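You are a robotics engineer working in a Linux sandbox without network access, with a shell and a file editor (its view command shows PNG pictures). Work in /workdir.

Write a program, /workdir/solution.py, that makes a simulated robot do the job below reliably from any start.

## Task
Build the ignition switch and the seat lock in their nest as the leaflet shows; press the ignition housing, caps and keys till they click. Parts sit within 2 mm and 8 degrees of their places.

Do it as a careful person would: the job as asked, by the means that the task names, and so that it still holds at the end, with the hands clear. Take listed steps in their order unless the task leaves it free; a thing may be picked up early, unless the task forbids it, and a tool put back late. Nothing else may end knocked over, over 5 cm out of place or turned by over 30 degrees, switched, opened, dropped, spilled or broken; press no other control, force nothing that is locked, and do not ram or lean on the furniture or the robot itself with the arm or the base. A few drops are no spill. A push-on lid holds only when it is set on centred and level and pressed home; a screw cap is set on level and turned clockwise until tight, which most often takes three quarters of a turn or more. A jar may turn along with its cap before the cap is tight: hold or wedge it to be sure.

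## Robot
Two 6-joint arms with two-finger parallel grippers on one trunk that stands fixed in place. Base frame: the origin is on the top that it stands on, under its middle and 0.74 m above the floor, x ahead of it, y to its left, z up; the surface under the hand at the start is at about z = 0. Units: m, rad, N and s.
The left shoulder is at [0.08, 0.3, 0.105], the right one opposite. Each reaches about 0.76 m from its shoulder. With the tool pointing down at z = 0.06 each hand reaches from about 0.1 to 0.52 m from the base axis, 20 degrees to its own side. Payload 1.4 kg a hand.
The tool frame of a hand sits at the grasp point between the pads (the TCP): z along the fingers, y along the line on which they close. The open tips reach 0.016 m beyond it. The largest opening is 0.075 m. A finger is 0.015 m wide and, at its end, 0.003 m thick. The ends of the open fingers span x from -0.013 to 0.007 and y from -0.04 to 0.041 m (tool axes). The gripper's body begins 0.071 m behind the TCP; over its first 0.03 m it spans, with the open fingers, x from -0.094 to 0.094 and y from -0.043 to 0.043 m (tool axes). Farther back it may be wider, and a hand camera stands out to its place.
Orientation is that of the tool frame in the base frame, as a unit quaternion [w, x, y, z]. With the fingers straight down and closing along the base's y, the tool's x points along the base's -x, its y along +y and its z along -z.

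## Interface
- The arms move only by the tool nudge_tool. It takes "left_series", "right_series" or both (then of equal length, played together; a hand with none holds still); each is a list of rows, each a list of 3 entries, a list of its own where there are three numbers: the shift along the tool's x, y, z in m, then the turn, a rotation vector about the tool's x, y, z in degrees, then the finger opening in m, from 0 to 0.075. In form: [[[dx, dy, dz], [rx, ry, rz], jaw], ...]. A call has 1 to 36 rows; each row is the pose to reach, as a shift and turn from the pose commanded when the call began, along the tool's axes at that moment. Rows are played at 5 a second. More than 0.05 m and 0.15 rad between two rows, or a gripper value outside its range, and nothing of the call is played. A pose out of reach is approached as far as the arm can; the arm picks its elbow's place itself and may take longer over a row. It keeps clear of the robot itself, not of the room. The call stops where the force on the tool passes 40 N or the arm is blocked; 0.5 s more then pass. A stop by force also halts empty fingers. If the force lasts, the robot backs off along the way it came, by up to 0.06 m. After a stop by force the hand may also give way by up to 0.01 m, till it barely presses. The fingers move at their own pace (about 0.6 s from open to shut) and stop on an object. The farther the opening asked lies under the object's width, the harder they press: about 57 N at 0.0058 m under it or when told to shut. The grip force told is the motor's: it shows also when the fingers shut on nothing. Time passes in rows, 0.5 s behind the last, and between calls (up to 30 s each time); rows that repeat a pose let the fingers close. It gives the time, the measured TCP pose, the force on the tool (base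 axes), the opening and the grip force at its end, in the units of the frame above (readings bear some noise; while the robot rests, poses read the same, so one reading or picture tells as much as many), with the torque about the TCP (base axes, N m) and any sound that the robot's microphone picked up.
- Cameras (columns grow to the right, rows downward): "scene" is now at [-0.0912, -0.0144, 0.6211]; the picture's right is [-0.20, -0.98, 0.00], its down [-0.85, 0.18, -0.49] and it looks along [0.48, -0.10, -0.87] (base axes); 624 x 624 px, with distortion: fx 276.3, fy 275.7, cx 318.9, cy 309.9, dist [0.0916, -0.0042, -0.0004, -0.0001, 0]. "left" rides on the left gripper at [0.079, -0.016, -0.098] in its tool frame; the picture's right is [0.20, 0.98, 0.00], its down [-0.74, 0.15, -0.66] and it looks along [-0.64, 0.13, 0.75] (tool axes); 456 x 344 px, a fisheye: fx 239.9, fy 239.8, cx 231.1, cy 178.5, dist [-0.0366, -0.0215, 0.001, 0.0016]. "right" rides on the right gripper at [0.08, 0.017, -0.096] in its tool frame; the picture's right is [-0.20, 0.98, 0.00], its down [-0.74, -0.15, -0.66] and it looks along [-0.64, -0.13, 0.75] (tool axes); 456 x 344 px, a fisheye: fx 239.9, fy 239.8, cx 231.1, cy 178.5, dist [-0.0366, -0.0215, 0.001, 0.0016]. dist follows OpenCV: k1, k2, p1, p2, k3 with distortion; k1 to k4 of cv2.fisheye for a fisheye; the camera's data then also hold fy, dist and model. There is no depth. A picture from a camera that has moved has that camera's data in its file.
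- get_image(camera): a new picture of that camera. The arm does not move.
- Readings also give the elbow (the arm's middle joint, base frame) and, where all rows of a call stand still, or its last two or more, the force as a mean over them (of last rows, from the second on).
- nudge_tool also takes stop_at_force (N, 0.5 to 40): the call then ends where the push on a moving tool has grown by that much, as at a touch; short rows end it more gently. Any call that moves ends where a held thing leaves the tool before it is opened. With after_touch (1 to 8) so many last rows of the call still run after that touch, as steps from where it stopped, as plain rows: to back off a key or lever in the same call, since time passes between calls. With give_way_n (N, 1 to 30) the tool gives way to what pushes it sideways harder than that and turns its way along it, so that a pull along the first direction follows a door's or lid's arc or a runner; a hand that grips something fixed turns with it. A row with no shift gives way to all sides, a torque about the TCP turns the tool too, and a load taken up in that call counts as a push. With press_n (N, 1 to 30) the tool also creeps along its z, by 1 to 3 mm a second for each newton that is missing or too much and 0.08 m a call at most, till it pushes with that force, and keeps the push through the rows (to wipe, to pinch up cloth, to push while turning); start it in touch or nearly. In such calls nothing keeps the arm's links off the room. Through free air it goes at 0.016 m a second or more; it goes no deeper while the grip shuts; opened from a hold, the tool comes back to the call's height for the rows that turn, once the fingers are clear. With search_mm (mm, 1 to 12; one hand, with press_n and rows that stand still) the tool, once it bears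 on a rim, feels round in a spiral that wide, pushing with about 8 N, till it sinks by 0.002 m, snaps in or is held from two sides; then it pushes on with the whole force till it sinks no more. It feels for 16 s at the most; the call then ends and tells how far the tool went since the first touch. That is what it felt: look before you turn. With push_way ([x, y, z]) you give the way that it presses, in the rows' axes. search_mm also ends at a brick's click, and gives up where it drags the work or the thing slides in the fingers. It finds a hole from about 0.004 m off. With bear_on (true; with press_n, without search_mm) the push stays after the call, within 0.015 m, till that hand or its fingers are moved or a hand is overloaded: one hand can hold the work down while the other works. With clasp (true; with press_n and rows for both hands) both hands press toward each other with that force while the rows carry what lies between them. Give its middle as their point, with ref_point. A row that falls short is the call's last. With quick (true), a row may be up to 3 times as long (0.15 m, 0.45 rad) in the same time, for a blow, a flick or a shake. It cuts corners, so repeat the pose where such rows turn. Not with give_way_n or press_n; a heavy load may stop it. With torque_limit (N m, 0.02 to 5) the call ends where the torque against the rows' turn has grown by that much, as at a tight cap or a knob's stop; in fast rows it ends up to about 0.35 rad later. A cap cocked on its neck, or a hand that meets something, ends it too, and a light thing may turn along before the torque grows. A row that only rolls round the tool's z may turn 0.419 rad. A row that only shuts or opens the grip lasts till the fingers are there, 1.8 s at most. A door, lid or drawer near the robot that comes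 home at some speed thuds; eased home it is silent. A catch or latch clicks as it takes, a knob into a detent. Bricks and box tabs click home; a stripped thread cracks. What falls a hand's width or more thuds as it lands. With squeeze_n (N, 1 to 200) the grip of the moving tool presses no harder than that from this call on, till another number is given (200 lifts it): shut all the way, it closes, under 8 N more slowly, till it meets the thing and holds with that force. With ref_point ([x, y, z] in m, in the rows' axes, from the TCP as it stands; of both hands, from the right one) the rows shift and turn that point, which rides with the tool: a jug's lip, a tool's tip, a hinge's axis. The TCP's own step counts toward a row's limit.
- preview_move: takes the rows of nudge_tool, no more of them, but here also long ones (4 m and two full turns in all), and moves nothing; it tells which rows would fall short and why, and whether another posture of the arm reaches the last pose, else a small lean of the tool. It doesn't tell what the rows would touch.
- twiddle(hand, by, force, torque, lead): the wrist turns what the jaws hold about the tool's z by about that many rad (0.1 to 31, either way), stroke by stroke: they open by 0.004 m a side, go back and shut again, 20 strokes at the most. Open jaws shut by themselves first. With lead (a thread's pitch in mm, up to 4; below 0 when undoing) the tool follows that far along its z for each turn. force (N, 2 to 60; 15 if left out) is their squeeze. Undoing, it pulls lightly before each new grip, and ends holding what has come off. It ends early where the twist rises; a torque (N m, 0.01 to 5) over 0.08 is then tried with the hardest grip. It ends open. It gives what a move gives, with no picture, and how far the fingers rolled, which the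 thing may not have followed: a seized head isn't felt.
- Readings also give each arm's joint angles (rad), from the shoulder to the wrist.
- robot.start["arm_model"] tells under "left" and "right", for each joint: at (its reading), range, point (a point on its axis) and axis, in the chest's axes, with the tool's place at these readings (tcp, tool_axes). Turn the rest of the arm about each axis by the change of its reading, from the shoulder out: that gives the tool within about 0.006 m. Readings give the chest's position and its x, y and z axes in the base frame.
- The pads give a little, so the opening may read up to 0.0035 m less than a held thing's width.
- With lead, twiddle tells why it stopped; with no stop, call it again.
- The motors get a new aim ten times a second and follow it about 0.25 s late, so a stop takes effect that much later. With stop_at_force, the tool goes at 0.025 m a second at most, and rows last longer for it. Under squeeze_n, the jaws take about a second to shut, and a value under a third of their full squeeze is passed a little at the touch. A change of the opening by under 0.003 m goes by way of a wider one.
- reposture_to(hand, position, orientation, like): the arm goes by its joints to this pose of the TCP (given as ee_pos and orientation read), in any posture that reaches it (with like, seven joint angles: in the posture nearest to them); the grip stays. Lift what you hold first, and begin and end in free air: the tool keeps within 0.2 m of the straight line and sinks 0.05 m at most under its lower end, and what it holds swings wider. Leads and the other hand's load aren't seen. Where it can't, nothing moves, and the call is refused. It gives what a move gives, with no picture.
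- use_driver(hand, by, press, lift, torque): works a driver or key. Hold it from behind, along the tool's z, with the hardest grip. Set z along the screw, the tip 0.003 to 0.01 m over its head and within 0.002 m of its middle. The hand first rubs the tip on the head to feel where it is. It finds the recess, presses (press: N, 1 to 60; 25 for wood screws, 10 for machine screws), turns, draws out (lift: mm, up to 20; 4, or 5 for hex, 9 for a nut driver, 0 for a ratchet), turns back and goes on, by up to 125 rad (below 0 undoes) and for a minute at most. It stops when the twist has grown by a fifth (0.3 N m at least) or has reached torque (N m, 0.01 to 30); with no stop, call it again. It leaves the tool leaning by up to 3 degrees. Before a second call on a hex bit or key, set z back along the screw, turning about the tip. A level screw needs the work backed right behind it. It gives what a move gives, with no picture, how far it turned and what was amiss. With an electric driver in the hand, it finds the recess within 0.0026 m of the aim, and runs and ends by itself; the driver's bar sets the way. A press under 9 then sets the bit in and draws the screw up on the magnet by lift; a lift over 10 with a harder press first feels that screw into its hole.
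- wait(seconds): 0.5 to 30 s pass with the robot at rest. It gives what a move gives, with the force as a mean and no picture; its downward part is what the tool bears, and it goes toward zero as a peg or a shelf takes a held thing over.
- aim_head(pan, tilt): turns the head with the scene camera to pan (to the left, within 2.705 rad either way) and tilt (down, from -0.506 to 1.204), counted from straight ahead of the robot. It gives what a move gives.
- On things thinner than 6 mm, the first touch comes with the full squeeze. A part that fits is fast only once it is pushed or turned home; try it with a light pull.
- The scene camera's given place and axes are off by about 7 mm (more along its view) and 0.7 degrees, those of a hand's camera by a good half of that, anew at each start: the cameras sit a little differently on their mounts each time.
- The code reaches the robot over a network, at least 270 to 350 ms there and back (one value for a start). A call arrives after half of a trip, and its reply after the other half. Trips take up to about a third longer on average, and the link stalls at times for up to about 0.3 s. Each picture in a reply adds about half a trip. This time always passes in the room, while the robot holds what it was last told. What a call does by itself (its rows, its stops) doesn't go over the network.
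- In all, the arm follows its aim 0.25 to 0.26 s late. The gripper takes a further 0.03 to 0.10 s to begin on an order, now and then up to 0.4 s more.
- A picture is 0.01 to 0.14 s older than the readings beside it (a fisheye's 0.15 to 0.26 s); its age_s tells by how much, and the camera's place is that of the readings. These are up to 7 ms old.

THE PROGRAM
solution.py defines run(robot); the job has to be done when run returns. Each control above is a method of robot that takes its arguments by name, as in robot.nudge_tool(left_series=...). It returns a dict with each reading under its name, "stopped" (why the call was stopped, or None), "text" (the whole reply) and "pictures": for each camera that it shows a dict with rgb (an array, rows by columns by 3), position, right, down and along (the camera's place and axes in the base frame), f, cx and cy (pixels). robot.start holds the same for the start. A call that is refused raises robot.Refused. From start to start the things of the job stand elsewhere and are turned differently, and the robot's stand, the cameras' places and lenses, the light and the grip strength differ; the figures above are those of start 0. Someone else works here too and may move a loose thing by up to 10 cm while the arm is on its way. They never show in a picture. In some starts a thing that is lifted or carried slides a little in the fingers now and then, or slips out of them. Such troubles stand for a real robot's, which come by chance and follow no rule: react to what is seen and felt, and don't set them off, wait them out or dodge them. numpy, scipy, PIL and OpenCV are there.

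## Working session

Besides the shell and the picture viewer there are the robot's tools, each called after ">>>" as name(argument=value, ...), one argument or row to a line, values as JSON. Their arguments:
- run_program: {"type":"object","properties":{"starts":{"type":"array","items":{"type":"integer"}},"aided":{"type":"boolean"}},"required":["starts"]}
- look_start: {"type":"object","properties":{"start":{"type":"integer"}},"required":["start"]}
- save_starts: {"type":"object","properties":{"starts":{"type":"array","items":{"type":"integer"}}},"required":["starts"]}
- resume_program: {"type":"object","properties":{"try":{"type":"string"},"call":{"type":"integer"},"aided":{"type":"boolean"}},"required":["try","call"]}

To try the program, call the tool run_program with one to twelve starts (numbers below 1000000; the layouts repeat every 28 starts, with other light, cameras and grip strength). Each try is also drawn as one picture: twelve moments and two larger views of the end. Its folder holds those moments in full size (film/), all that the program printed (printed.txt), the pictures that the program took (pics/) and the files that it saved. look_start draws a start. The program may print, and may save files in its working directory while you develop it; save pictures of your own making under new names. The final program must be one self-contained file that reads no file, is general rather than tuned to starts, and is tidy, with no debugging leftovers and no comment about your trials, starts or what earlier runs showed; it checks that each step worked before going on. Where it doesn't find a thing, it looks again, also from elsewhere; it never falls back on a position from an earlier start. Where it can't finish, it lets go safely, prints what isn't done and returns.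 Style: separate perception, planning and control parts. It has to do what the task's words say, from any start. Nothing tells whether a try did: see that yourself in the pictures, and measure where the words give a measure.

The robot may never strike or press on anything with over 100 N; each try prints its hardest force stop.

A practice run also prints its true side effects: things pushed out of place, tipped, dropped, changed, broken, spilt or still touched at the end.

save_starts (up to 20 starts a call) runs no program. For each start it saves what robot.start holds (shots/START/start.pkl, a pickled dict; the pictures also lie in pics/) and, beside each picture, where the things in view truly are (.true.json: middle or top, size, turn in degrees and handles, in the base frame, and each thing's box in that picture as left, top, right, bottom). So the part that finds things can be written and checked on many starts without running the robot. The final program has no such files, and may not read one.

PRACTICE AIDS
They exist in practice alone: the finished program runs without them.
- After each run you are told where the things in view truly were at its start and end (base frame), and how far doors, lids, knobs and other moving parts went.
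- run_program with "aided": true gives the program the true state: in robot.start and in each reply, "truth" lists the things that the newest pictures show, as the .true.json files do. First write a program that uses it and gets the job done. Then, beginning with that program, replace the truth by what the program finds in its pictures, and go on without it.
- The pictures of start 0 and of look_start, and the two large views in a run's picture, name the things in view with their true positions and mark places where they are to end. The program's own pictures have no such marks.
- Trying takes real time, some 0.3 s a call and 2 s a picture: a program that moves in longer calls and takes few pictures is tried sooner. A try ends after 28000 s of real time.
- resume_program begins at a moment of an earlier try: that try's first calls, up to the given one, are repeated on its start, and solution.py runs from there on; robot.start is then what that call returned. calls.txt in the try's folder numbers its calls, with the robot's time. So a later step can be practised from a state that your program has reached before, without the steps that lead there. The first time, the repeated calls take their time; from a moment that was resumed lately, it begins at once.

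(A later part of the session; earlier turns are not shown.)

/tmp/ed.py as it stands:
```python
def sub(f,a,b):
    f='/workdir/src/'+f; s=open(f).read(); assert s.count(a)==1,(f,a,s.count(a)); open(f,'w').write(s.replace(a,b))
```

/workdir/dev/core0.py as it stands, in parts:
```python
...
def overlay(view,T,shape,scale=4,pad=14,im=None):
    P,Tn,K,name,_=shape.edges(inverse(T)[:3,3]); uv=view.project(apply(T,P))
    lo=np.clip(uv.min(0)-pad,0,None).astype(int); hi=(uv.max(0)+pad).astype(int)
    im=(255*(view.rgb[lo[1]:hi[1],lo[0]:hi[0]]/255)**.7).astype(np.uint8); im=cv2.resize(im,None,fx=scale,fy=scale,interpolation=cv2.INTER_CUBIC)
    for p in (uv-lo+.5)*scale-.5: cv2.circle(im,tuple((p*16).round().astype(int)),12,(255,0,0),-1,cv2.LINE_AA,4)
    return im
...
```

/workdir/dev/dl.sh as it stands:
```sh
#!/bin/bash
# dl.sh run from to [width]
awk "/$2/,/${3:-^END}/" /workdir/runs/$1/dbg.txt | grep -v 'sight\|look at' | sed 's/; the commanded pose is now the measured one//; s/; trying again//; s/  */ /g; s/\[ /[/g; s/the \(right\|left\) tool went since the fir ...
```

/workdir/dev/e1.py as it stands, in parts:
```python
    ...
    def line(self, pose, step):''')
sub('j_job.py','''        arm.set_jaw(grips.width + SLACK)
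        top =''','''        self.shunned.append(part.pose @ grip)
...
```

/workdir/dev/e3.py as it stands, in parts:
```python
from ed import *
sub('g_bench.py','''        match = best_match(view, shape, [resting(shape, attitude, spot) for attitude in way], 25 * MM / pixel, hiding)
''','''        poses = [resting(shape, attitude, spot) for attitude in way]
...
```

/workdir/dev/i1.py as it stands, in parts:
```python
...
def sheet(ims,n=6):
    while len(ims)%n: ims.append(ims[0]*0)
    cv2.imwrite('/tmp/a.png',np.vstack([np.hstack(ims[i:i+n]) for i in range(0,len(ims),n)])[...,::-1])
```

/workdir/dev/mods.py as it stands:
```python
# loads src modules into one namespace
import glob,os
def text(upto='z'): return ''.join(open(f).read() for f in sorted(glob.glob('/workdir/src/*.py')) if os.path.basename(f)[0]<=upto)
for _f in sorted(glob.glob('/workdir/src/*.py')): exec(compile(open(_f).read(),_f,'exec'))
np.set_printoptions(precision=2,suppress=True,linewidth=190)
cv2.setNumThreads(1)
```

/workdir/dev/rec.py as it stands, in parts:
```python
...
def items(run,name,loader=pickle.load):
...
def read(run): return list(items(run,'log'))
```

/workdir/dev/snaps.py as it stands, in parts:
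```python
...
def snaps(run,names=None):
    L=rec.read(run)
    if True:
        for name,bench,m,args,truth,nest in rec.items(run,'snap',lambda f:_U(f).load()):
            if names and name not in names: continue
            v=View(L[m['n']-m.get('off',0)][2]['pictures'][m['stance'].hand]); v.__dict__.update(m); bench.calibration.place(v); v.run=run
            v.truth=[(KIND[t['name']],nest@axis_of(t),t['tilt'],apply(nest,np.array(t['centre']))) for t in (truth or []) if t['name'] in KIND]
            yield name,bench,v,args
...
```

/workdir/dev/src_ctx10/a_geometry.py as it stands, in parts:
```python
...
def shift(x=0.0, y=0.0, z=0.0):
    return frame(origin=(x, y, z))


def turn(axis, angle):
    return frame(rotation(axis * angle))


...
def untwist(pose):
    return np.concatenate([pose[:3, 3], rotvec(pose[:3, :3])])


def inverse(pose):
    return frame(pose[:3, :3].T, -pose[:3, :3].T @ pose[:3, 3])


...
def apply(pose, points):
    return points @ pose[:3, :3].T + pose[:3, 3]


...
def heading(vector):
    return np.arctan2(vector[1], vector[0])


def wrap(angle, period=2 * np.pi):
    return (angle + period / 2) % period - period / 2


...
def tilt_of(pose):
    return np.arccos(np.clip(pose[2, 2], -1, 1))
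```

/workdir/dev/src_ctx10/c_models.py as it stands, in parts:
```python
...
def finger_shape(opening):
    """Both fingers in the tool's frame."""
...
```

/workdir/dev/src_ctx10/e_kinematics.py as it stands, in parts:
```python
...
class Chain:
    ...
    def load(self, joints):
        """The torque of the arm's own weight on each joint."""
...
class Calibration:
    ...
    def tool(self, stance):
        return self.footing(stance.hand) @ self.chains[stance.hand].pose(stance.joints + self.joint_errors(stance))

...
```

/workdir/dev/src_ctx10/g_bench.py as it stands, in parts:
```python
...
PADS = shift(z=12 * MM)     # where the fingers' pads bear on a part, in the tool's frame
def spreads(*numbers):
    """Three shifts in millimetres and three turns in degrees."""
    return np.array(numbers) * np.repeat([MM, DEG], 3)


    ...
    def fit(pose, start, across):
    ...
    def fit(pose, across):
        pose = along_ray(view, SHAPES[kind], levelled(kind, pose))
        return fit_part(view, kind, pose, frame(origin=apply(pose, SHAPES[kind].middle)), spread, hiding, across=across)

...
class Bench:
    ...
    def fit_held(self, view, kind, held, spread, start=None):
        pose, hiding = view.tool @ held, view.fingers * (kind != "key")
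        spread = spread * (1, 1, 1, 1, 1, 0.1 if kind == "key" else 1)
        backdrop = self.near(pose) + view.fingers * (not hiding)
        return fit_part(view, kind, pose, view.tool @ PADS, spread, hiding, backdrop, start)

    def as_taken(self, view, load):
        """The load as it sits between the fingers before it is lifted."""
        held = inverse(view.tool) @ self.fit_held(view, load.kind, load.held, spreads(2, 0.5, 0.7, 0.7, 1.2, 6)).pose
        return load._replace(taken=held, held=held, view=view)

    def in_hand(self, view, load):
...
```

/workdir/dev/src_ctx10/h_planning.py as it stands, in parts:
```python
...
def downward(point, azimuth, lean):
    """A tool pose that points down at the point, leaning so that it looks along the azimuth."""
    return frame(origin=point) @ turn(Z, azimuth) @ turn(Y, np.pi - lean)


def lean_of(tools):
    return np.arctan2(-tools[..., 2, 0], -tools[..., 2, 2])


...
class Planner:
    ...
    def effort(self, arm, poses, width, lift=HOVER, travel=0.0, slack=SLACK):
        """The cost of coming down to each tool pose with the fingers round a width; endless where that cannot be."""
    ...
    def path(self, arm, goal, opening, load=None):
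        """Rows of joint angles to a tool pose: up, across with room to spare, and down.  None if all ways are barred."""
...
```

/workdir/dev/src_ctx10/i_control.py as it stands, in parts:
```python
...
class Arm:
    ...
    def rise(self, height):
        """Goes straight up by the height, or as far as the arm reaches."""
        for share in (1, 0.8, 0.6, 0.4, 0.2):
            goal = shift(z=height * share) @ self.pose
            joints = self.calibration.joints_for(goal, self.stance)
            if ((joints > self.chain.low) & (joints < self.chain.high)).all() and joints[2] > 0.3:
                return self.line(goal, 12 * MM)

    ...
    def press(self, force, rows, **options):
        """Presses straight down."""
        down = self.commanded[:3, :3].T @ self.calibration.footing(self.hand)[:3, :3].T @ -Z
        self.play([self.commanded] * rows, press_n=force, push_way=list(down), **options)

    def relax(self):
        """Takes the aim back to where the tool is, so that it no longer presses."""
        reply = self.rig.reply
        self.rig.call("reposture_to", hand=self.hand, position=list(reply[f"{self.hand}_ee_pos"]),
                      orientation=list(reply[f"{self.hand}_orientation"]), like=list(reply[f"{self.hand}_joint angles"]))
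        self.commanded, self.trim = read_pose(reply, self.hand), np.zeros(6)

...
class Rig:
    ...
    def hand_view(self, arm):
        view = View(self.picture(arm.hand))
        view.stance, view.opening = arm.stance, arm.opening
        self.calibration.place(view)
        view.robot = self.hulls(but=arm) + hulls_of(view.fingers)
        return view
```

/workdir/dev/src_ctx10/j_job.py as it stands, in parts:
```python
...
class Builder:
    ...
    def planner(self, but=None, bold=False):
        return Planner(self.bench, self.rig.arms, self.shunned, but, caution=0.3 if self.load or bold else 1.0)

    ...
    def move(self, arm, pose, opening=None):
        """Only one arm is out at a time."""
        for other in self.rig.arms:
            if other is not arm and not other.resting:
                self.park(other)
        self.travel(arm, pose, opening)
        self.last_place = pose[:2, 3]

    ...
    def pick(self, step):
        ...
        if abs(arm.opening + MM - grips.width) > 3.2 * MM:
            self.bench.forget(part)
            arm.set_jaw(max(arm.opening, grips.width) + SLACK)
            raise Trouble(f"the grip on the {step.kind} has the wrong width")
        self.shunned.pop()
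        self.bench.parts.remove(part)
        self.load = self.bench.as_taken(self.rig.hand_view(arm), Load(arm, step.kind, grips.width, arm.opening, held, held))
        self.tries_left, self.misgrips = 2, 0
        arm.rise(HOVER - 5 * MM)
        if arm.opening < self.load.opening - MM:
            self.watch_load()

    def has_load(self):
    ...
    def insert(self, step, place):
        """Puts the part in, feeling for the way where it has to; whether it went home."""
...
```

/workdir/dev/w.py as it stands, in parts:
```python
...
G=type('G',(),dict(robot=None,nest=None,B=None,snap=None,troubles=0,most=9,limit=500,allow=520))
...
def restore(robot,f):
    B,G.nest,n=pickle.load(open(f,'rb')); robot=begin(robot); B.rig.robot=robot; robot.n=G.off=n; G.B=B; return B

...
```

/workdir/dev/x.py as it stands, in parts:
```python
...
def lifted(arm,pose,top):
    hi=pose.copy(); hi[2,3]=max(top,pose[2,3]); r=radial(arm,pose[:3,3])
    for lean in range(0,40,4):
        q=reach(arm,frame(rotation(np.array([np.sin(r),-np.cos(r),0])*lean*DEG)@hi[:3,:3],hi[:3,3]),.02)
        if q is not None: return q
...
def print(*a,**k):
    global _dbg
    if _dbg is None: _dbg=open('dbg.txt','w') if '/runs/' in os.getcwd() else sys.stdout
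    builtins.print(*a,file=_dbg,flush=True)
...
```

>>> resume_program(
  try="036_start1072",
  call=106,
  aided=true,
)

```text
start 1072: the program ran to its end; ended at 536 s after 236 calls; force stops 0; side effects: none; picture: runs/038_start1072/film.png
truly, at the start (base frame, m): contact block middle [0.241, 0.25, 0.01], turned -54.0 degrees; seat lock housing middle [0.386, -0.083, 0.015], turned 118.0 degrees; greased barrel middle [0.175, 0.099, 0.017], turned -24.0 degrees; greased barrel middle [0.179, 0.01, 0.017], turned -87.0 degrees; ignition housing middle [0.405, 0.064, 0.015], turned -44.0 degrees; black face cap middle [0.419, 0.18, 0.008], turned 178.0 degrees; silver face cap middle [0.357, 0.183, 0.008], turned -6.0 degrees; scooter key middle [0.333, -0.181, 0.031], turned -90.0 degrees; scooter key middle [0.333, -0.223, 0.031], turned -90.0 degrees; stock carton middle [0.66, -0.42, 0.045], turned -94.0 degrees; leaflet middle [0.603, 0.045, 0.133], turned -93.0 degrees; stock carton middle [0.65, 0.53, 0.045], turned -84.0 degrees
truly, at the end (base frame, m): contact block middle [0.293, 0.08, 0.016], turned -88.0 degrees; seat lock housing middle [0.301, 0.006, 0.021], turned -91.0 degrees; greased barrel middle [0.298, 0.006, 0.026], turned -96.0 degrees; greased barrel middle [0.298, 0.081, 0.04], turned -87.0 degrees; ignition housing middle [0.298, 0.08, 0.035], turned -91.0 degrees; black face cap middle [0.419, 0.18, 0.008], turned 178.0 degrees; silver face cap middle [0.357, 0.183, 0.008], turned -6.0 degrees; scooter key middle [0.333, -0.181, 0.031], turned -90.0 degrees; scooter key middle [0.333, -0.223, 0.031], turned -90.0 degrees; leaflet middle [0.603, 0.045, 0.133], turned -93.0 degrees; stock carton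 middle [0.66, -0.42, 0.045], turned -94.0 degrees
low (43.0, -4) [ 0.14 -0.17 24.9 ]
6 (48.0, 6) (40.0, 3)
8 (43.0, 9) (40.0, 7)
10 (46.0, 10) (40.0, -4)
12 (45.0, 12) (40.0, 7)
14 (43.0, 14) (40.0, -6)
17 (43.0, 17) (40.0, -2)
-7 (42.0, -7) (40.0, -4)
-9 (43.0, -9) (40.0, 6)
-11 (43.0, -11) (40.0, 3)
-13 (42.0, -13) (42.0, -11)
-16 (45.0, -16) (40.0, 3)
low (30.0, 0) [-0.4  -0.68 25.35]
6 (38.0, 6) (26.0, -3)
8 (32.0, 8) (26.0, -3)
10 (32.0, 11) (26.0, 0)
12 (31.0, 12) (26.0, -3)
14 (29.0, 14) (26.0, 2)
17 (29.0, 17) (26.0, 1)
-7 (27.0, -7) (26.0, -5)
-9 (28.0, -9) (26.0, -7)
-11 (27.0, -10) (26.0, -6)
-13 (28.0, -12) (26.0, -7)
-16 (28.0, -16) (26.0, -6)
```

```bash
cd /workdir/dev; cat snaps.py; cat y.py | head -30; cat i1.py; grep -l "" /dev/null; grep -H "taken" ../runs/0[23]*/dbg.txt | awk -F'tilt ' '{split($2,a,"/"); if (a[1]+0>5 && a[1]+0<25) print}' | sed 's/.dbg.txt//; s/  */ /g' | cut -c1-170 | head -30
```

```text
from y import *
import rec,cam,glob,os
from geom import overlay
class _U(pickle.Unpickler):
    def find_class(s,m,n):
        if n=='Load': return _L
        return super().find_class(m,n)
class _L(Load):
    def __new__(c,*a): return Load(*a) if len(a)>=6 else Load(*a[:3],a[2]-2*MM,*a[3:])
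def snaps(run,names=None):
    L=rec.read(run)
    if True:
        for name,bench,m,args,truth,nest in rec.items(run,'snap',lambda f:_U(f).load()):
            if names and name not in names: continue
            v=View(L[m['n']-m.get('off',0)][2]['pictures'][m['stance'].hand]); v.__dict__.update(m); bench.calibration.place(v); v.run=run
            v.truth=[(KIND[t['name']],nest@axis_of(t),t['tilt'],apply(nest,np.array(t['centre']))) for t in (truth or []) if t['name'] in KIND]
            yield name,bench,v,args
def runs(pat): return sorted(os.path.basename(r) for r in glob.glob('/workdir/runs/'+pat) if os.path.exists(r+'/snap.pk'))
def show_fit(v,shape,pose,hiding,backdrop,across=80,size=230):
    step=max(.6,v.size_of(Body(shape,pose))/across); f=Fitter(Patch(v,apply(pose,shape.corners),7*step,step,hiding),backdrop); f.explain(shape,pose)
    R=np.zeros_like(f.actual); R[f.used]=f.residual; M=np.zeros_like(R); M[f.used]=f.actual[f.used]-f.residual
    g=lambda a:cv2.resize(np.clip(128+a[...,0]*500,0,255).astype(np.uint8),(size*a.shape[1]//max(a.shape),size*a.shape[0]//max(a.shape)),interpolation=cv2.INTER_NEAREST)
    pad=lambda a:np.dstack([np.pad(a,((0,size-a.shape[0]),(0,size-a.shape[1])))]*3)
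    return [overlay(v,shape,pose,size)]+[pad(g(a)) for a in (f.actual,M,R)],f.explained/f.bare
def locs(pat):
    "recorded fixture searches: run, bench, views, kind, name, likely, truth"
    for run in runs(pat):
        L=None
        for _,b,v0,(metas,kind,name,likely) in snaps(run,['locate']):
            L=L or rec.read(run); V=[]
            for m in metas:
                v=View(L[m['n']-m.get('off',0)][2]['pictures'][m['stance'].hand]); v.__dict__.update(m); b.calibration.place(v); V.append(v)
            for n,(s,p) in list(b.fixtures.items()): b.fixtures[n]=Body(SHAPES[n],p)
            b.built=[Body(SHAPES[st.kind],x.pose) for st,x in zip(STEPS,b.built)]
            T=[t for t in v0.truth if t[0]==kind]; T=min(T,key=lambda t:np.linalg.norm(t[3][:2]-(b.fixtures[name].pose[:2,3] if isinstance(name,str) else name))) if T else None
            yield run,b,V,kind,name,likely,T
# dev helpers on top of src
from mods import *
import pickle,json,builtins,sys,time
KIND={'contact block':'contact block','ignition housing':'ignition housing','seat lock housing':'seat housing','greased barrel':'barrel','black face cap':'black cap','silver face cap':'silver cap','scooter key':'key'}
U=np.repeat([MM,DEG],3)
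DOWN=turn(Y,np.pi)
def axis_of(t):
    k=KIND[t['name']]; T=shift(*t['centre'][:2],t['foot_top_z'][0])@turn(Z,(t['yaw']+90)*DEG)
    return T@shift(x={'contact block':4.5*MM,'seat housing':-3*MM}.get(k,0))
# crops of examine/pinpoint views round the black cap
from snaps import *
def crop(v,c,r=40,g=.5):
    p=v.pixels(c).astype(int); im=cv2.copyMakeBorder(v.rgb,r,r,r,r,0)[p[1]:p[1]+2*r,p[0]:p[0]+2*r]
    return cv2.resize(np.uint8(255*(im/255.)**g),(200,200),interpolation=cv2.INTER_CUBIC)
def sheet(ims,n=6):
    while len(ims)%n: ims.append(ims[0]*0)
    cv2.imwrite('/tmp/a.png',np.vstack([np.hstack(ims[i:i+n]) for i in range(0,len(ims),n)])[...,::-1])
../runs/024_start19: taken #137 open 13.5 0.61 [-0.2 -0.5 0.2 -0.1 0. -0. ] {err [-3.7 3.5 1.1] yaw -5 tilt 17/9}
../runs/025_start3: taken #112 open 26.8 0.89 [-1.1 0.9 -0. 0.5 0.6 1. ] {err [-1.7 0.1 0.4] yaw -71 tilt 12/15}
../runs/026_start11: taken #45 open 38.3 0.85 [-0.3 -0.1 0.1 -0.1 -0.6 0.3] {err [ 1.6 3.2 -0.5] yaw 1 tilt 6/0}
../runs/026_start11: taken #195 open 26.7 0.47 [ 0.4 0.2 0.1 -0.3 1. 0. ] {err [-1.4 0.4 -0. ] yaw -3 tilt 16/1}
../runs/026_start2: taken #261 open 26.8 0.91 [ 1.2 0.8 0.3 -2.7 -1.4 -0. ] {err [-2.3 0.2 2. ] yaw 3 tilt 21/1}
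../runs/030_start1055: taken #128 open 13.6 0.78 [ 0.3 0.3 -0. 0.6 -0.9 7.5] {err [-1.5 2.2 0.7] yaw -0 tilt 12/7}
../runs/033_start1047: taken #47 open 38.3 0.87 [-0.2 -0.3 0.2 -0. -0.1 1.8] {err [-0.6 1.4 -0.2] yaw 2 tilt 7/0}
../runs/036_start1066: taken #179 open 13.3 0.68 [ 0.4 0.5 0.1 -0.3 0.5 7.5] {err [0.9 0.3 1.1] yaw 7 tilt 16/4}
```

```bash
cd /workdir/dev; for x in "024_start19 137" "026_start11 45" "026_start11 195" "026_start2 261" "030_start1055 128" "033_start1047 47"; do set -- $x; echo $1; grep -A3 "taken #$2 " ../runs/$1/dbg.txt | grep "in hand" | head -1| sed 's/  */ /g' | cut -c1-150; done
cat > j1.py <<'E'
from snaps import *
for run,n in (('036_start1066',182),('024_start19',140),('026_start11',48),('026_start11',198),('030_start1055',131),('033_start1047',50)):
    for name,b,v,(l,) in snaps(run,['in_hand']):
        if v.n==n:
            b.fixtures={k:Body(SHAPES[k],p) for k,(s,p) in b.fixtures.items()}; b.built=[Body(SHAPES[st.kind],x.pose) for st,x in zip(STEPS,b.built)]
            T=min([t for t in v.truth if t[0]==l.kind],key=lambda t:np.linalg.norm(t[3]-v.tool[:3,3]))
            for sp in (.7,8):
                f=b.fit_held(v,l.kind,l.held,spreads(2,.5,.7,sp,1.2,6))
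                print(run,l.kind,sp,'%.2f'%f.likeness,((apply(f.pose,SHAPES[l.kind].middle)-T[3])/MM).round(1),round(tilt_of(f.pose)/DEG),T[2])
E
OMP_NUM_THREADS=1 python j1.py
```

```text
024_start19
 in hand #140 0.81 [-0.2 -0.4 0.3 1.9 -0.7 -7.3] {err [1.1 0. 0.7] yaw 4 tilt 1/6} T [-1.6 -0.8 24.9]
026_start11
 in hand #48 0.89 [ 0. -0. 0. 0.4 -0.2 1.1] {err [-0.8 1.3 -1.1] yaw -1 tilt 1/6} T [ 3.8 -0.3 12.6]
026_start11
 in hand #198 0.92 [ 0.2 -0. 0.3 -0.4 -0.3 -0.1] {err [ 1.3 -0.6 0.1] yaw -4 tilt 1/15} T [ 0.1 0.7 12.3]
026_start2
 in hand #264 0.88 [ 0.4 -0.1 0. -0.4 -1. -0.1] {err [-1.8 -1.1 2.1] yaw 3 tilt 2/20} T [ 0.5 0. 14.1]
030_start1055
 in hand #132 0.79 [ 0.1 0. -0. -1.2 -0. -1.1] {err [ 0.8 -0.8 1.7] yaw -0 tilt 2/5} T [-7.7 -0.9 22.5]
033_start1047
 in hand #50 0.88 [-0. 0.1 -0. 0.4 0.1 3. ] {err [-0.2 1.4 -1.5] yaw -1 tilt 1/6} T [ 2.1 0.3 13.4]
036_start1066 barrel 0.7 0.55 [ 3.9  0.9 -0.5] 1 13
036_start1066 barrel 8 0.50 [ 2.4  0.3 -0.6] 6 13
033_start1047 contact block 0.7 0.88 [-0.1  1.4 -1.5] 1 6
033_start1047 contact block 8 0.95 [ 0.5  1.  -1.4] 6 6
```

```bash
cd /workdir/dev; for x in "024_start19 137" "025_start3 112" "026_start11 45" "026_start11 195" "026_start2 261" "030_start1055 128" "033_start1047 47"; do set -- $x; echo "# $1"; grep -v sight ../runs/$1/dbg.txt | grep -B3 -A12 "taken #$2 "  | grep "grip\|taken\|inserted\|!!\|pinp" | head -6| sed 's/  */ /g' | cut -c1-130; done
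```

```text
# 024_start19
 grip left cost 10.3 lean -10 > -10 314s
 pinpoint #134 True 0.72 {err [-2.4 2.3 0.1] yaw 0 tilt 0/0}
 taken #137 open 13.5 0.61 [-0.2 -0.5 0.2 -0.1 0. -0. ] {err [-3.7 3.5 1.1] yaw -5 tilt 17/9}
 inserted True [-0.5 -1.2 0.4 0. -0.4 -0.2] 364s
 grip left cost 0.8 lean -0 > 0 373s
 pinpoint #157 True 0.74 {err [-0.3 0.1 -0.4] yaw 4 tilt 0/0}
# 025_start3
 pinpoint #105 True 0.75 {err [0.1 1.3 0.4] yaw -73 tilt 11/16}
 grip left cost 0.7 lean 11 > 0 330s
 pinpoint #109 True 0.58 {err [-0.2 1.3 0.5] yaw -72 tilt 11/16}
 taken #112 open 26.8 0.89 [-1.1 0.9 -0. 0.5 0.6 1. ] {err [-1.7 0.1 0.4] yaw -71 tilt 12/15}
 inserted True [ 2.7 -2.2 1.5 0.3 0.2 -0.4] 391s
 grip left cost 0.4 lean -0 > 0 398s
# 026_start11
 grip right cost 4.8 lean -10 > -10 134s
 pinpoint #42 True 0.89 {err [ 1.1 2.2 -0.5] yaw 2 tilt 0/0}
 taken #45 open 38.3 0.85 [-0.3 -0.1 0.1 -0.1 -0.6 0.3] {err [ 1.6 3.2 -0.5] yaw 1 tilt 6/0}
 inserted True [-0.1 0.6 1.7 2. -1.2 0.1] 185s
# 026_start11
 pinpoint #189 True 0.43 {err [-1. 0.5 0.3] yaw -3 tilt 15/0}
 grip right cost 1.2 lean 5 > -10 486s
 pinpoint #192 True 0.47 {err [-0.8 0.3 0.5] yaw -3 tilt 15/0}
 taken #195 open 26.7 0.47 [ 0.4 0.2 0.1 -0.3 1. 0. ] {err [-1.4 0.4 -0. ] yaw -3 tilt 16/1}
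 inserted False [-0.2 1.7 3.1 4.1 0.3 0.6] 521s
!! black cap: the black cap does not go home; trying again [205 521s]
# 026_start2
 pinpoint #254 True 0.94 {err [-0.2 0.2 3. ] yaw 3 tilt 21/0}
 grip left cost 1.8 lean 1 > -20 677s
 pinpoint #258 True 0.92 {err [-1.2 0.1 2.4] yaw 3 tilt 21/0}
 taken #261 open 26.8 0.91 [ 1.2 0.8 0.3 -2.7 -1.4 -0. ] {err [-2.3 0.2 2. ] yaw 3 tilt 21/1}
 inserted False [ 0. -0.8 7.2 4.6 -1.8 2. ] 724s
!! black cap: the black cap does not go home; trying again [271 724s]
# 030_start1055
 grip left cost 23.9 lean -40 > -40 254s
 pinpoint #125 True 0.91 {err [-1.7 1.8 0.2] yaw 1 tilt 0/0}
 taken #128 open 13.6 0.78 [ 0.3 0.3 -0. 0.6 -0.9 7.5] {err [-1.5 2.2 0.7] yaw -0 tilt 12/7}
 inserted True [ 0.1 -4.7 -0.5 -7.4 1.5 -3.3] 305s
 pinpoint #144 True 0.95 {err [-0.3 -0.3 0.7] yaw 0 tilt 0/0}
 grip left cost 0.6 lean 0 > 0 313s
# 033_start1047
 grip right cost 5.5 lean -10 > -10 102s
 pinpoint #44 True 0.93 {err [-1.1 0.8 0.1] yaw 1 tilt 0/0}
 taken #47 open 38.3 0.87 [-0.2 -0.3 0.2 -0. -0.1 1.8] {err [-0.6 1.4 -0.2] yaw 2 tilt 7/0}
 inserted True [ 0.9 0. 1.4 -0.7 -0.3 -0.7] 147s
 grip right cost 0.4 lean 0 > 0 156s
 pinpoint #65 True 0.73 {err [-0.7 0.8 -1.1] yaw 1 tilt 0/0}
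```

```bash
cd /workdir/dev; cat > /tmp/e.py <<'E'
from ed import *
sub('g_bench.py','''    def as_taken(self, view, load):
        """The load as it sits between the fingers before it is lifted."""
        held = inverse(view.tool) @ self.fit_held(view, load.kind, load.held, spreads(2, 0.5, 0.7, 0.7, 1.2, 6)).pose
        return load._replace(taken=held, held=held, view=view)
''','''    def as_taken(self, view, load, cant=0.0):
        """The load as it sits between the fingers, which may have tipped it by any share of their cant."""
        guesses = [PADS @ turn(X, -angle) @ inverse(PADS) @ load.held for angle in np.unique(np.linspace(0, cant, 4))]
        fits = [self.fit_held(view, load.kind, guess, spreads(2, 0.5, 0.7, 2 if cant else 0.7, 1.2, 6))
                for guess in guesses]
        held = inverse(view.tool) @ max(fits, key=lambda fit: fit.likeness).pose
        return load._replace(taken=held, held=held, view=view)
''')
sub('j_job.py','''        arm.rise(HOVER - 5 * MM)
        if arm.opening''','''        arm.rise(HOVER - 5 * MM)
        if abs(cant := untwist(inverse(grips.poses[index]) @ grip)[3]) > DEG:
            self.load = self.bench.as_taken(self.rig.hand_view(arm), self.load, cant)
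        if arm.opening''')
E
python /tmp/e.py 2>&1 | tail -3 || true; PYTHONPATH=$PYTHONPATH:. python /tmp/e.py; grep -c cant ../src/j_job.py
cat > j1.py <<'E'
from snaps import *
for run,n,c in (('036_start1066',182,.3),('024_start19',140,.3),('026_start11',48,.115),('030_start1055',132,.3),('033_start1047',50,.115)):
    for name,b,v,(l,) in snaps(run,['in_hand']):
        if v.n==n:
            b.fixtures={k:Body(SHAPES[k],p) for k,(s,p) in b.fixtures.items()}; b.built=[Body(SHAPES[st.kind],x.pose) for st,x in zip(STEPS,b.built)]
            T=min([t for t in v.truth if t[0]==l.kind],key=lambda t:np.linalg.norm(t[3]-v.tool[:3,3]))
            for cant in (-c,c):
                p=v.tool@b.as_taken(v,l,cant).held
                print(run,l.kind,cant,((apply(p,SHAPES[l.kind].middle)-T[3])/MM).round(1),round(tilt_of(p)/DEG),T[2],round(wrap(heading(p[:,0])-heading(T[1][:,0]),np.pi)/DEG))
E
OMP_NUM_THREADS=1 python j1.py
```

```text
2
036_start1066 barrel -0.3 [ 0.5 -0.1  0.2] 13 13 2
036_start1066 barrel 0.3 [ 3.5  0.7 -0.5] 2 13 8
030_start1055 barrel -0.3 [-0.5 -0.5  1.6] 3 5 1
030_start1055 barrel 0.3 [ 2.1 -2.7  1.9] 9 5 -1
033_start1047 contact block -0.115 [ 0.5  1.  -1.3] 6 6 1
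033_start1047 contact block 0.115 [ 0.2  1.1 -1.4] 4 6 0Traceback (most recent call last):
  File "/tmp/e.py", line 2, in <module>
    sub('g_bench.py','''    def as_taken(self, view, load):
    ~~~^^^^^^^^^^^^^^^^^^^^^^^^^^^^^^^^^^^^^^^^^^^^^^^^^^^^
            """The load as it sits between the fingers before it is lifted."""
            ^^^^^^^^^^^^^^^^^^^^^^^^^^^^^^^^^^^^^^^^^^^^^^^^^^^^^^^^^^^^^^^^^^
    ...<8 lines>...
            return load._replace(taken=held, held=held, view=view)
            ^^^^^^^^^^^^^^^^^^^^^^^^^^^^^^^^^^^^^^^^^^^^^^^^^^^^^^
    ''')
    ^^^^
  File "/tmp/ed.py", line 2, in sub
    f='/workdir/src/'+f; s=open(f).read(); assert s.count(a)==1,(f,a,s.count(a)); open(f,'w').write(s.replace(a,b))
                                                  ^^^^^^^^^^^^^
AssertionError: ('/workdir/src/g_bench.py', '    def as_taken(self, view, load):\n        """The load as it sits between the fingers before it is lifted."""\n        held = inverse(view.tool) @ self.fit_held(view, load.kind, load.held, spreads(2, 0.5, 0.7, 0.7, 1.2, 6)).pose\n        return load._replace(taken=held, held=held, view=view)\n', 0)
```

```bash
cd /workdir; dev/dl.sh 035_start1053 '== seat lock key' 'does not go home' 150 | grep -v "examine\|survey\|candidate\|locate" | tail -n +7 | head -70; cat dev/i5.py
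```

```text
DROP key [-50. 151. 107.] lies [([1.0, 32.0, 56.0], 2), ([-67.0, 152.0, 3.0], 90)]
!! seat lock key: dropped on purpose [311 642s]
 grip left cost 13.4 lean 0 > 0 STOPOVER 650s
 pinpoint #319 True 0.58 {err [0.9 -0.7 -0.7] yaw 10 tilt 90/90}
 taken #322 open 22.2 0.66 [0.3 0. -0.1 -0.1 -0.1 0.2] {err [1.5 -0.8 -0.8] yaw -85 tilt 90/90}
 in hand #325 0.66 [-0.2 0.2 0.4 0.1 -0.4 -0.1] {err [1.2 -1.9 -1.7] yaw -75 tilt 90/90} T [-13.6 -0.7 14.5]
 in hand #329 0.62 [0.3 -0. -0.2 -0.2 0.3 0. ] {err [1.5 -1.2 -1.9] yaw -65 tilt 90/90} T [-14. -1. 14.1]
 aligned [-0.5 -3.2 -0.2 0.1 0. -0.3] 672s
 lowered True [-0.6 1.1 0.6 0.2 -0. 0.3]
 grip left cost 10.5 lean -38 > 50 687s
 pinpoint #340 True 0.51 {err [3. 0.9 -0.6] yaw 11 tilt 89/90}
!! seat lock key: the fingers met something on their way to the key [343 698s]
 grip left cost 13.0 lean -0 > 0 STOPOVER 709s
 pinpoint #350 True 0.58 {err [0.9 -0.7 -0.5] yaw 12 tilt 90/90}
 pinpoint #353 True 0.54 {err [1.2 -0.8 -0.7] yaw 12 tilt 90/90}
 taken #356 open 22.4 0.55 [-0.1 0. -0.5 0.1 0.1 0.1] {err [0.8 -1.1 -0.9] yaw 64 tilt 90/90}
 in hand #359 0.67 [-0.3 0.3 0.1 0.1 -0.3 -0.2] {err [1. -1.1 -1.3] yaw -78 tilt 90/90} T [-15.2 -0.6 14.2]
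 in hand #362 0.62 [0.1 -0.2 -0. -0.1 0.1 0.1] {err [0.4 -1.4 -1.7] yaw -72 tilt 90/89} T [-14.8 -0.2 13.8]
 aligned [-0.5 -2.4 -0.4 0.1 -0.2 -0.1] 730s
 lowered True [0.8 1.1 0.8 0.3 -0.3 0. ]
 grip left cost 11.6 lean -28 > 60 753s
 pinpoint #374 True 0.52 {err [2.1 0.4 -0.2] yaw 11 tilt 89/90}
 taken #377 open 20.2 0.26 [1.1 0.3 -1.2 0.6 -0.7 -0.3] {err [2.7 6.4 -0.2] yaw -75 tilt 89/89}
 in hand #380 0.59 SLID open 19.9 [6. 0.7 4.1 -0.3 15.3 -0.1] {err [0.6 2.8 1.6] yaw -5 tilt 16/0} T [22.1 -0.8 30.6]
 in hand #382 0.52 [0. 0.1 0.1 -0. -0.6 0.1] {err [-0.5 1.2 2.6] yaw -14 tilt 89/74} T [20.4 -0.6 29.9]
 in hand #386 0.45 [0.3 0.3 -0.1 -0.1 0.1 0.2] {err [0.4 1.6 2.4] yaw -20 tilt 90/77} T [21.3 -1.2 29.8]
 in hand #390 0.44 [0.6 -0. -0.2 0. 0.9 0. ] {err [4.4 2.9 -1.6] yaw 63 tilt 90/94} T [25.8 -4.3 26.2]
 aligned [0.9 -1.9 0.9 -0.5 -0.2 0. ] 790s
 [391 791s] stopped in row 1 (left hand): the held thing left the tool 
!! seat lock key: stopped in row 1 (left hand): the held thing left the tool [393 801s]
 grip left cost 7.5 lean -29 > 60 832s
 pinpoint #407 True 0.44 {err [0.7 -0.3 -0.6] yaw 12 tilt 89/90}
 taken #410 open 20.2 0.28 [-0.3 -0. -0.9 0.3 0.2 -0.1] {err [6.8 -1.2 0. ] yaw -78 tilt 89/91}
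 in hand #413 0.11 [0.6 -0.1 0.2 0.1 0.1 -0.1] {err [-1.7 1.2 4.5] yaw 7 tilt 0/2} T [17.6 1.9 29.7]
 [414 854s] stopped in row 5 (left hand): the held thing left the tool 
!! seat lock key: stopped in row 5 (left hand): the held thing left the tool [415 856s]
 grip right cost 14.3 lean -0 > 0 STOPOVER 915s
 pinpoint #437 True 0.64 {err [2.4 -1.8 -0.7] yaw 17 tilt 89/90}
 pinpoint #440 True 0.65 {err [2.4 -2. -0.4] yaw 17 tilt 90/90}
 taken #443 open 22.0 0.61 [0.5 0.6 0.3 0.6 -0.3 -0.2] {err [2.4 -1.2 -2. ] yaw -78 tilt 89/90}
 in hand #446 0.59 [-0.2 0. 0.3 0.1 -1. -0. ] {err [-0.1 1. -2.5] yaw -27 tilt 90/93} T [16.1 -1. 13.4]
 in hand #448 0.55 [-0. 0. 0. 0. -0.2 0. ] {err [-1.4 0.8 -3. ] yaw -22 tilt 91/94} T [15.3 -2. 13. ]
 in hand #450 0.59 [0. -0. -0.1 0. 0.2 -0. ] {err [-1.3 1.3 -1.9] yaw -22 tilt 91/94} T [15.8 -2.2 13.9]
 in hand #452 0.6 [0. -0. 0. -0. 0. -0.] {err [-0.9 0.9 -2.3] yaw -22 tilt 91/94} T [15.7 -1.6 13.5]
 in hand #454 0.6 [-0. -0. -0. -0. -0. -0.] {err [-0.8 0.9 -2.3] yaw -22 tilt 91/94} T [15.7 -1.6 13.5]
 in hand #456 0.6 [0. 0. -0. 0. -0. 0.] {err [-0.9 0.9 -2.4] yaw -21 tilt 91/94} T [15.7 -1.6 13.4]
 aligned [-3.1 -9.2 -6.5 -0.9 0.1 -0.2] 946s
 lowered True [-2.7 0.3 -9. -1.3 0. -0.4]
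 grip left cost 8.3 lean -39 > 50 966s
 pinpoint #468 True 0.5 {err [1.7 -0.1 -0.3] yaw 11 tilt 90/90}
!! seat lock key: the fingers met something on their way to the key [471 978s]
 grip left cost 10.3 lean -38 > 50 982s
 pinpoint #478 True 0.47 {err [1.9 -0.1 -0.4] yaw 12 tilt 90/90}
!! seat lock key: the fingers met something on their way to the key [481 993s]
 grip left cost 12.3 lean -28 > 60 997s
 pinpoint #488 True 0.51 {err [1.7 -0.3 -0.3] yaw 11 tilt 89/90}
 taken #491 open 20.9 0.42 [-0.2 -0.6 -2.3 0.6 0.1 0. ] {err [0.9 -1.3 0.5] yaw -75 tilt 89/91}
 in hand #494 0.53 [0.8 -0.2 0.5 -0. -0.4 -0. ] {err [-2. 0.2 0.9] yaw 2 tilt 1/1} T [17.1 2. 26.5]
 in hand #498 0.67 [0.5 -0.3 0. 0.1 1. -0. ] {err [-1.5 1.7 0.2] yaw 3 tilt 1/1} T [16.4 1.2 27.2]
 aligned [0.6 -0.2 28.9 -1. -0.2 -0.2] 1022s
 [499 1029s] stopped in row 2 (left hand): it sank and bears again, or is held from two sides {'went': [0.0116, -0.0113, -0.0062], 'heard': 'pop'}
 inserted False [-27.4 31.8 0.2 9.2 8.2 -1. ] 1033s
!! seat lock key: the seat lock key does not go home [501 1033s]
from y import *
import rec
L=rec.read(sys.argv[1])
for n in range(int(sys.argv[2]),int(sys.argv[3])+1):
    name,kw,r=L[n]
    if name!='nudge_tool': print(n,name); continue
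    h=[k for k in kw if 'series' in k][0]; rows=kw[h]; h=h[:-7]
    print(n,h,len(rows),np.round(np.array(rows[-1][0])*1e3,1),np.round(rows[-1][1],1),'%.0f'%(rows[-1][2]*1e3),'pos',np.round(np.array(r[h+'_ee_pos'])*1e3,1),'F',r[h+'_force'],'op %.1f'%(r[h+'_opening']*1e3),r[h+'_joint angles'])
```

```bash
cd /workdir/dev; cat > j2.py <<'E'
from i1 import *
import rec
L=rec.read('035_start1053'); ims=[]
for name,b,v,a in snaps('035_start1053',['pinpoint','as_taken','in_hand']):
    if v.n in (340,374,377,380,407,410,413,468,488,491,494,498):
        p=a[0].pose if name=='pinpoint' else v.tool@a[0].held
        ims.append(overlay(v,SHAPES['key'],p,230))
        if v.n in (340,468,374,488):
            r=L[v.n+1][2]; ch=b.calibration.chains[v.stance.hand]
            for k in (1,2,3):
                r=L[v.n+k][2]
                if 'left_joint angles' in r:
                    t=b.calibration.tool(v.stance._replace(joints=ch.read(r))); print(v.n+k,L[v.n+k][0],'low tip',(apply(t,finger_shape(.034).corners)[:,2].min()/MM).round(1),'body',(apply(t,SHAPES['gripper'].corners)[:,2].min()/MM).round(1),'tip in key',(apply(inverse(p)@t,np.array([1,0,16])*MM)/MM).round(1),r['left_force'])
sheet(ims)
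E
OMP_NUM_THREADS=1 python j2.py
```

```text
341 nudge_tool low tip 5.0 body 14.8 tip in key [ 1.1 -5.5 43.5] [-0.2, 1.1, 10.5]
342 nudge_tool low tip 4.9 body 14.8 tip in key [ 2.1 -5.3 43.9] [-0.3, 2.7, 13.6]
343 nudge_tool low tip 5.4 body 14.2 tip in key [ 1.7 -5.7 44. ] [-0.6, 2.1, 18.0]
375 nudge_tool low tip 2.6 body 35.3 tip in key [-1.2 -2.  41.6] [-0.9, 2.1, 6.6]
376 nudge_tool low tip 3.4 body 34.1 tip in key [-0.8 -3.  39.9] [-1.4, 0.1, 2.5]
469 nudge_tool low tip 5.8 body 14.6 tip in key [-0.3 -6.3 41.5] [-3.2, 3.4, 12.6]
470 nudge_tool low tip 6.4 body 15.1 tip in key [ 1.3 -6.9 41.1] [-2.5, 1.6, 10.5]
471 nudge_tool low tip 5.8 body 14.5 tip in key [ 1.4 -6.3 41.4] [-2.9, 3.3, 15.1]
489 nudge_tool low tip 1.6 body 33.9 tip in key [-2.1 -0.8 40. ] [0.1, 4.0, 5.7]
490 nudge_tool low tip 2.2 body 32.9 tip in key [-0.3 -1.5 39. ] [0.8, 0.9, 3.6]
```

View /tmp/a.png

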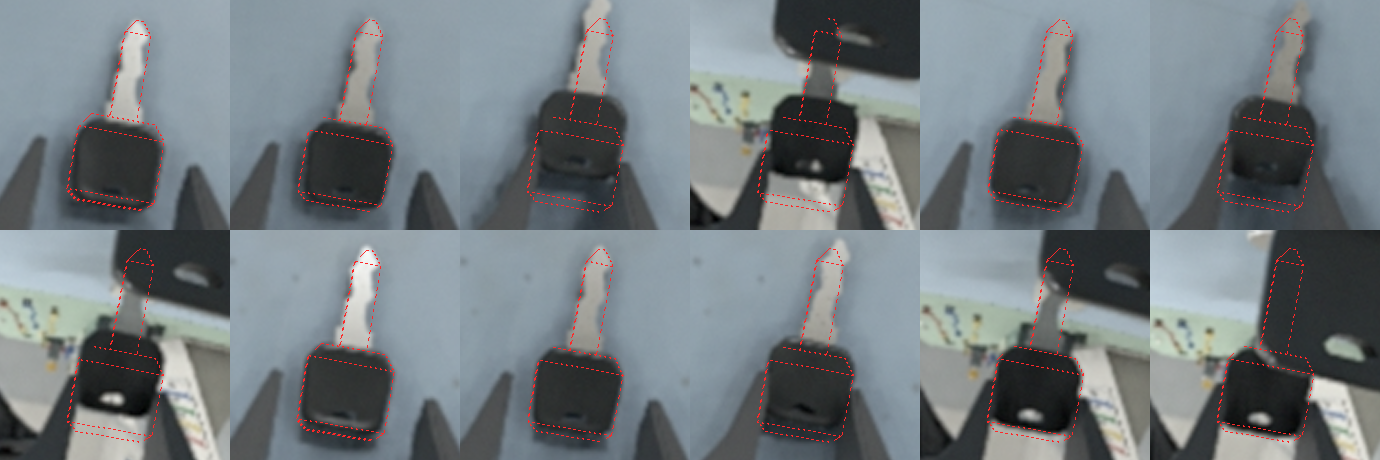

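```bash
cd /workdir; cat > solution.py <<'E'
import sys; sys.path.insert(0,'/workdir/dev')
import w, numpy as np
from w import *
def run(robot):
    B=w.restore(robot,'/workdir/runs/036_start1072/c220.pkl'); G=w.G; G.limit=1e9; G.step=STEPS[8]
    arm=B.rig.arms[0]; P=B.planner()
    for lean in (0,-20,-30,-35,-40,-45,-50,-60,20,30,40,45,50,60):
        poses=[downward((*sp,0),az*DEG,lean*DEG) for sp in [(0.0,0.2),(0.05,.2),(-.05,.2)] for az in range(0,360,30)]
        lowest=lambda t:min(apply(t,finger_shape(.034).corners)[:,2].min(),apply(t,SHAPES['gripper'].corners)[:,2].min())
        poses=np.array([shift(z=.025-lowest(p))@p for p in poses]); c=P.effort(arm,poses,.022,lift=0); p=poses[c.argmin()]
        if not np.isfinite(c.min()): continue
        B.move(arm,p,.034)
        for _ in range(3): arm.press(6,6)
        t=arm.pose
        print('%.0f'%(lean_of(t)/DEG),'cant %.1f'%(t[2,1]/DEG),'tcp %.1f'%(t[2,3]/MM),'finger %.1f body %.1f'%(apply(t,finger_shape(.034).corners)[:,2].min()/MM,apply(t,SHAPES['gripper'].corners)[:,2].min()/MM),B.rig.reply['left_force'])
        arm.relax(); arm.rise(.03)
E
```

```text
(no output)
```

>>> resume_program(
  try="036_start1072",
  call=220,
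  aided=true,
)

```text
start 1072: the program ran to its end; ended at 604 s after 85 calls; force stops 0; side effects: none; picture: runs/039_start1072/film.png
truly, at the start (base frame, m): contact block middle [0.241, 0.25, 0.01], turned -54.0 degrees; seat lock housing middle [0.386, -0.083, 0.015], turned 118.0 degrees; greased barrel middle [0.175, 0.099, 0.017], turned -24.0 degrees; greased barrel middle [0.179, 0.01, 0.017], turned -87.0 degrees; ignition housing middle [0.405, 0.064, 0.015], turned -44.0 degrees; black face cap middle [0.419, 0.18, 0.008], turned 178.0 degrees; silver face cap middle [0.357, 0.183, 0.008], turned -6.0 degrees; scooter key middle [0.333, -0.181, 0.031], turned -90.0 degrees; scooter key middle [0.333, -0.223, 0.031], turned -90.0 degrees; stock carton middle [0.66, -0.42, 0.045], turned -94.0 degrees; leaflet middle [0.603, 0.045, 0.133], turned -93.0 degrees; stock carton middle [0.65, 0.53, 0.045], turned -84.0 degrees
truly, at the end (base frame, m): contact block middle [0.294, 0.08, 0.016], turned -89.0 degrees; seat lock housing middle [0.301, 0.006, 0.021], turned -90.0 degrees; ignition housing middle [0.298, 0.08, 0.035], turned -91.0 degrees; black face cap middle [0.298, 0.08, 0.051], turned 148.0 degrees; silver face cap middle [0.298, 0.006, 0.037], turned -36.0 degrees; scooter key middle [0.333, -0.181, 0.031], turned -90.0 degrees; scooter key middle [0.299, 0.08, 0.056], turned 90.0 degrees; leaflet middle [0.603, 0.045, 0.133], turned -93.0 degrees; stock carton middle [0.65, 0.53, 0.045], turned -84.0 degrees; stock carton middle [0.66, -0.42, 0.045], turned -94.0 degrees
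0 cant -0.7 tcp 21.2 finger 4.9 body 91.2 [1.0, -1.0, 6.9]
-20 cant -0.1 tcp 19.0 finger 2.4 body 53.0 [3.1, -2.2, 7.0]
-30 cant 0.1 tcp 24.3 finger 8.0 body 37.7 [0.8, 2.1, 7.0]
-35 cant -0.4 tcp 32.8 finger 16.9 body 36.2 [0.0, 0.9, 6.7]
-40 cant 0.0 tcp 22.6 finger 7.4 body 15.8 [-1.4, 1.1, 7.0]
-46 cant 0.3 tcp 32.5 finger 17.9 body 14.8 [-1.9, 0.1, 6.6]
-51 cant 0.1 tcp 41.0 finger 27.0 body 13.2 [-1.9, 1.2, 7.1]
-61 cant -0.2 tcp 57.5 finger 39.1 body 9.6 [-2.2, 0.6, 8.0]
20 cant 0.3 tcp 36.0 finger 18.5 body 68.7 [-0.2, -0.1, 7.9]
30 cant 0.4 tcp 34.5 finger 17.0 body 46.4 [-2.9, 0.2, 7.9]
40 cant 0.6 tcp 33.4 finger 16.4 body 23.8 [-6.2, 0.4, 6.3]
46 cant 0.2 tcp 37.6 finger 21.4 body 15.1 [-4.9, -0.4, 8.6]
51 cant 0.3 tcp 36.6 finger 20.9 body 3.7 [-6.2, -0.6, 8.4]
60 cant 0.1 tcp 36.2 finger 22.2 body -15.8 [0.6, 0.4, 1.3]
```

```bash
cd /workdir/runs/039_start1072; ls film; python -c "
import cv2,glob
for f in sorted(glob.glob('film/*'))[:1]: print(f,cv2.imread(f).shape)
import numpy as np
fs=sorted(glob.glob('film/*.png'))
ims=[cv2.imread(fs[i]) for i in (1,4,6,9)]
cv2.imwrite('/tmp/a.png',np.vstack([np.hstack(ims[:2]),np.hstack(ims[2:])]))"
```

```text
00_223s.png
01_249s.png
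02_264s.png
03_294s.png
04_329s.png
05_365s.png
06_384s.png
07_432s.png
08_480s.png
09_532s.png
10_562s.png
11_604s.png
film/00_223s.png (400, 640, 3)
```

View /tmp/a.png

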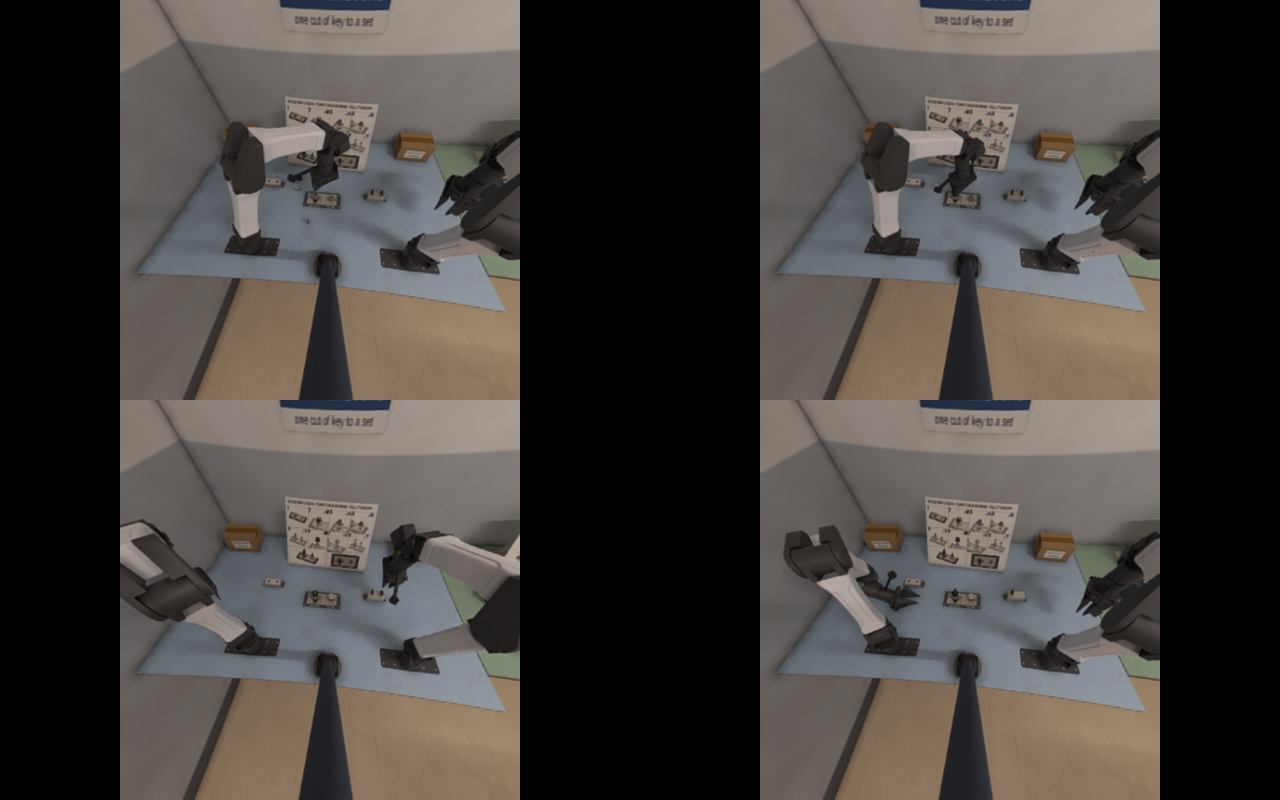

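```bash
cd /workdir/dev; cat i7.py; cat h6.py
```

```text
from y import *
import glob
f=sorted(glob.glob('/workdir/runs/034_start1056/c*.pkl'),key=lambda s:int(s.split('/c')[-1][:-4]))[0]
B,nest,n=pickle.load(open(f,'rb')); b=B.bench
for st in (0,1,2):
  k=STEPS[st].kind; sh=SHAPES[k]
  for A in lying(k)[::2]:
    out=[]; t0=time.time()
    for yaw in range(0,360,90):
        pose=resting(sh,turn(Z,yaw*DEG)@A,(-.06,-.15)); b.add_part(k,pose,None); p=b.parts[-1]
        m=B.move_for(STEPS[st],p); b.parts.pop()
        out.append('%.0f'%m.cost+(' w%.0f %.0f>%.0f c%.0f%s'%(m.grips.width/MM,lean_of(pose@m.grips.poses[m.index])/DEG,lean_of(m.place.pose@m.grips.poses[m.index])/DEG,(pose@m.grips.poses[m.index])[2,1]/DEG,'N'*m.place.in_nest) if m.arm else ''))
    print(k[:6],A[2,:3].round(2),' | '.join(out),'%.1fs'%((time.time()-t0)/4))
from y import *
B,nest,n=pickle.load(open('/workdir/runs/026_start11/c338.pkl','rb')); b=B.bench
sh=SHAPES['key']
for yaw in (90,-90):
    pose=shift(z=5*MM)@resting(sh,turn(Z,yaw*DEG)@lying('key')[0],(.048,-.019)); b.add_part('key',pose,'nest'); p=b.parts[-1]
    t0=time.time(); m=B.move_for(STEPS[7],p); print(m.cost,time.time()-t0)
    t0=time.time(); arm,s,e=B.planner(but=p,bold=True).shove(p); print(time.time()-t0, arm and (arm.hand,(apply(s,Z*.016)/MM).round(),(apply(e,Z*.016)/MM).round(),lean_of(s)/DEG))
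    b.parts.pop()
for x,y in ((.09,-.02),(-.09,.05),(0,-.15),(.1,.15)):
  for yaw in range(0,360,60):
    pose=resting(sh,turn(Z,yaw*DEG)@lying('key')[0],(x,y)); b.add_part('key',pose,None); p=b.parts[-1]
    m=B.move_for(STEPS[7],p); b.parts.pop()
    print(x,y,yaw,'%.1f'%m.cost,m.arm and (m.arm.hand,round(lean_of(pose@m.grips.poses[m.index])/DEG),round(lean_of(m.place.pose@m.grips.poses[m.index])/DEG),m.place.in_nest))
```

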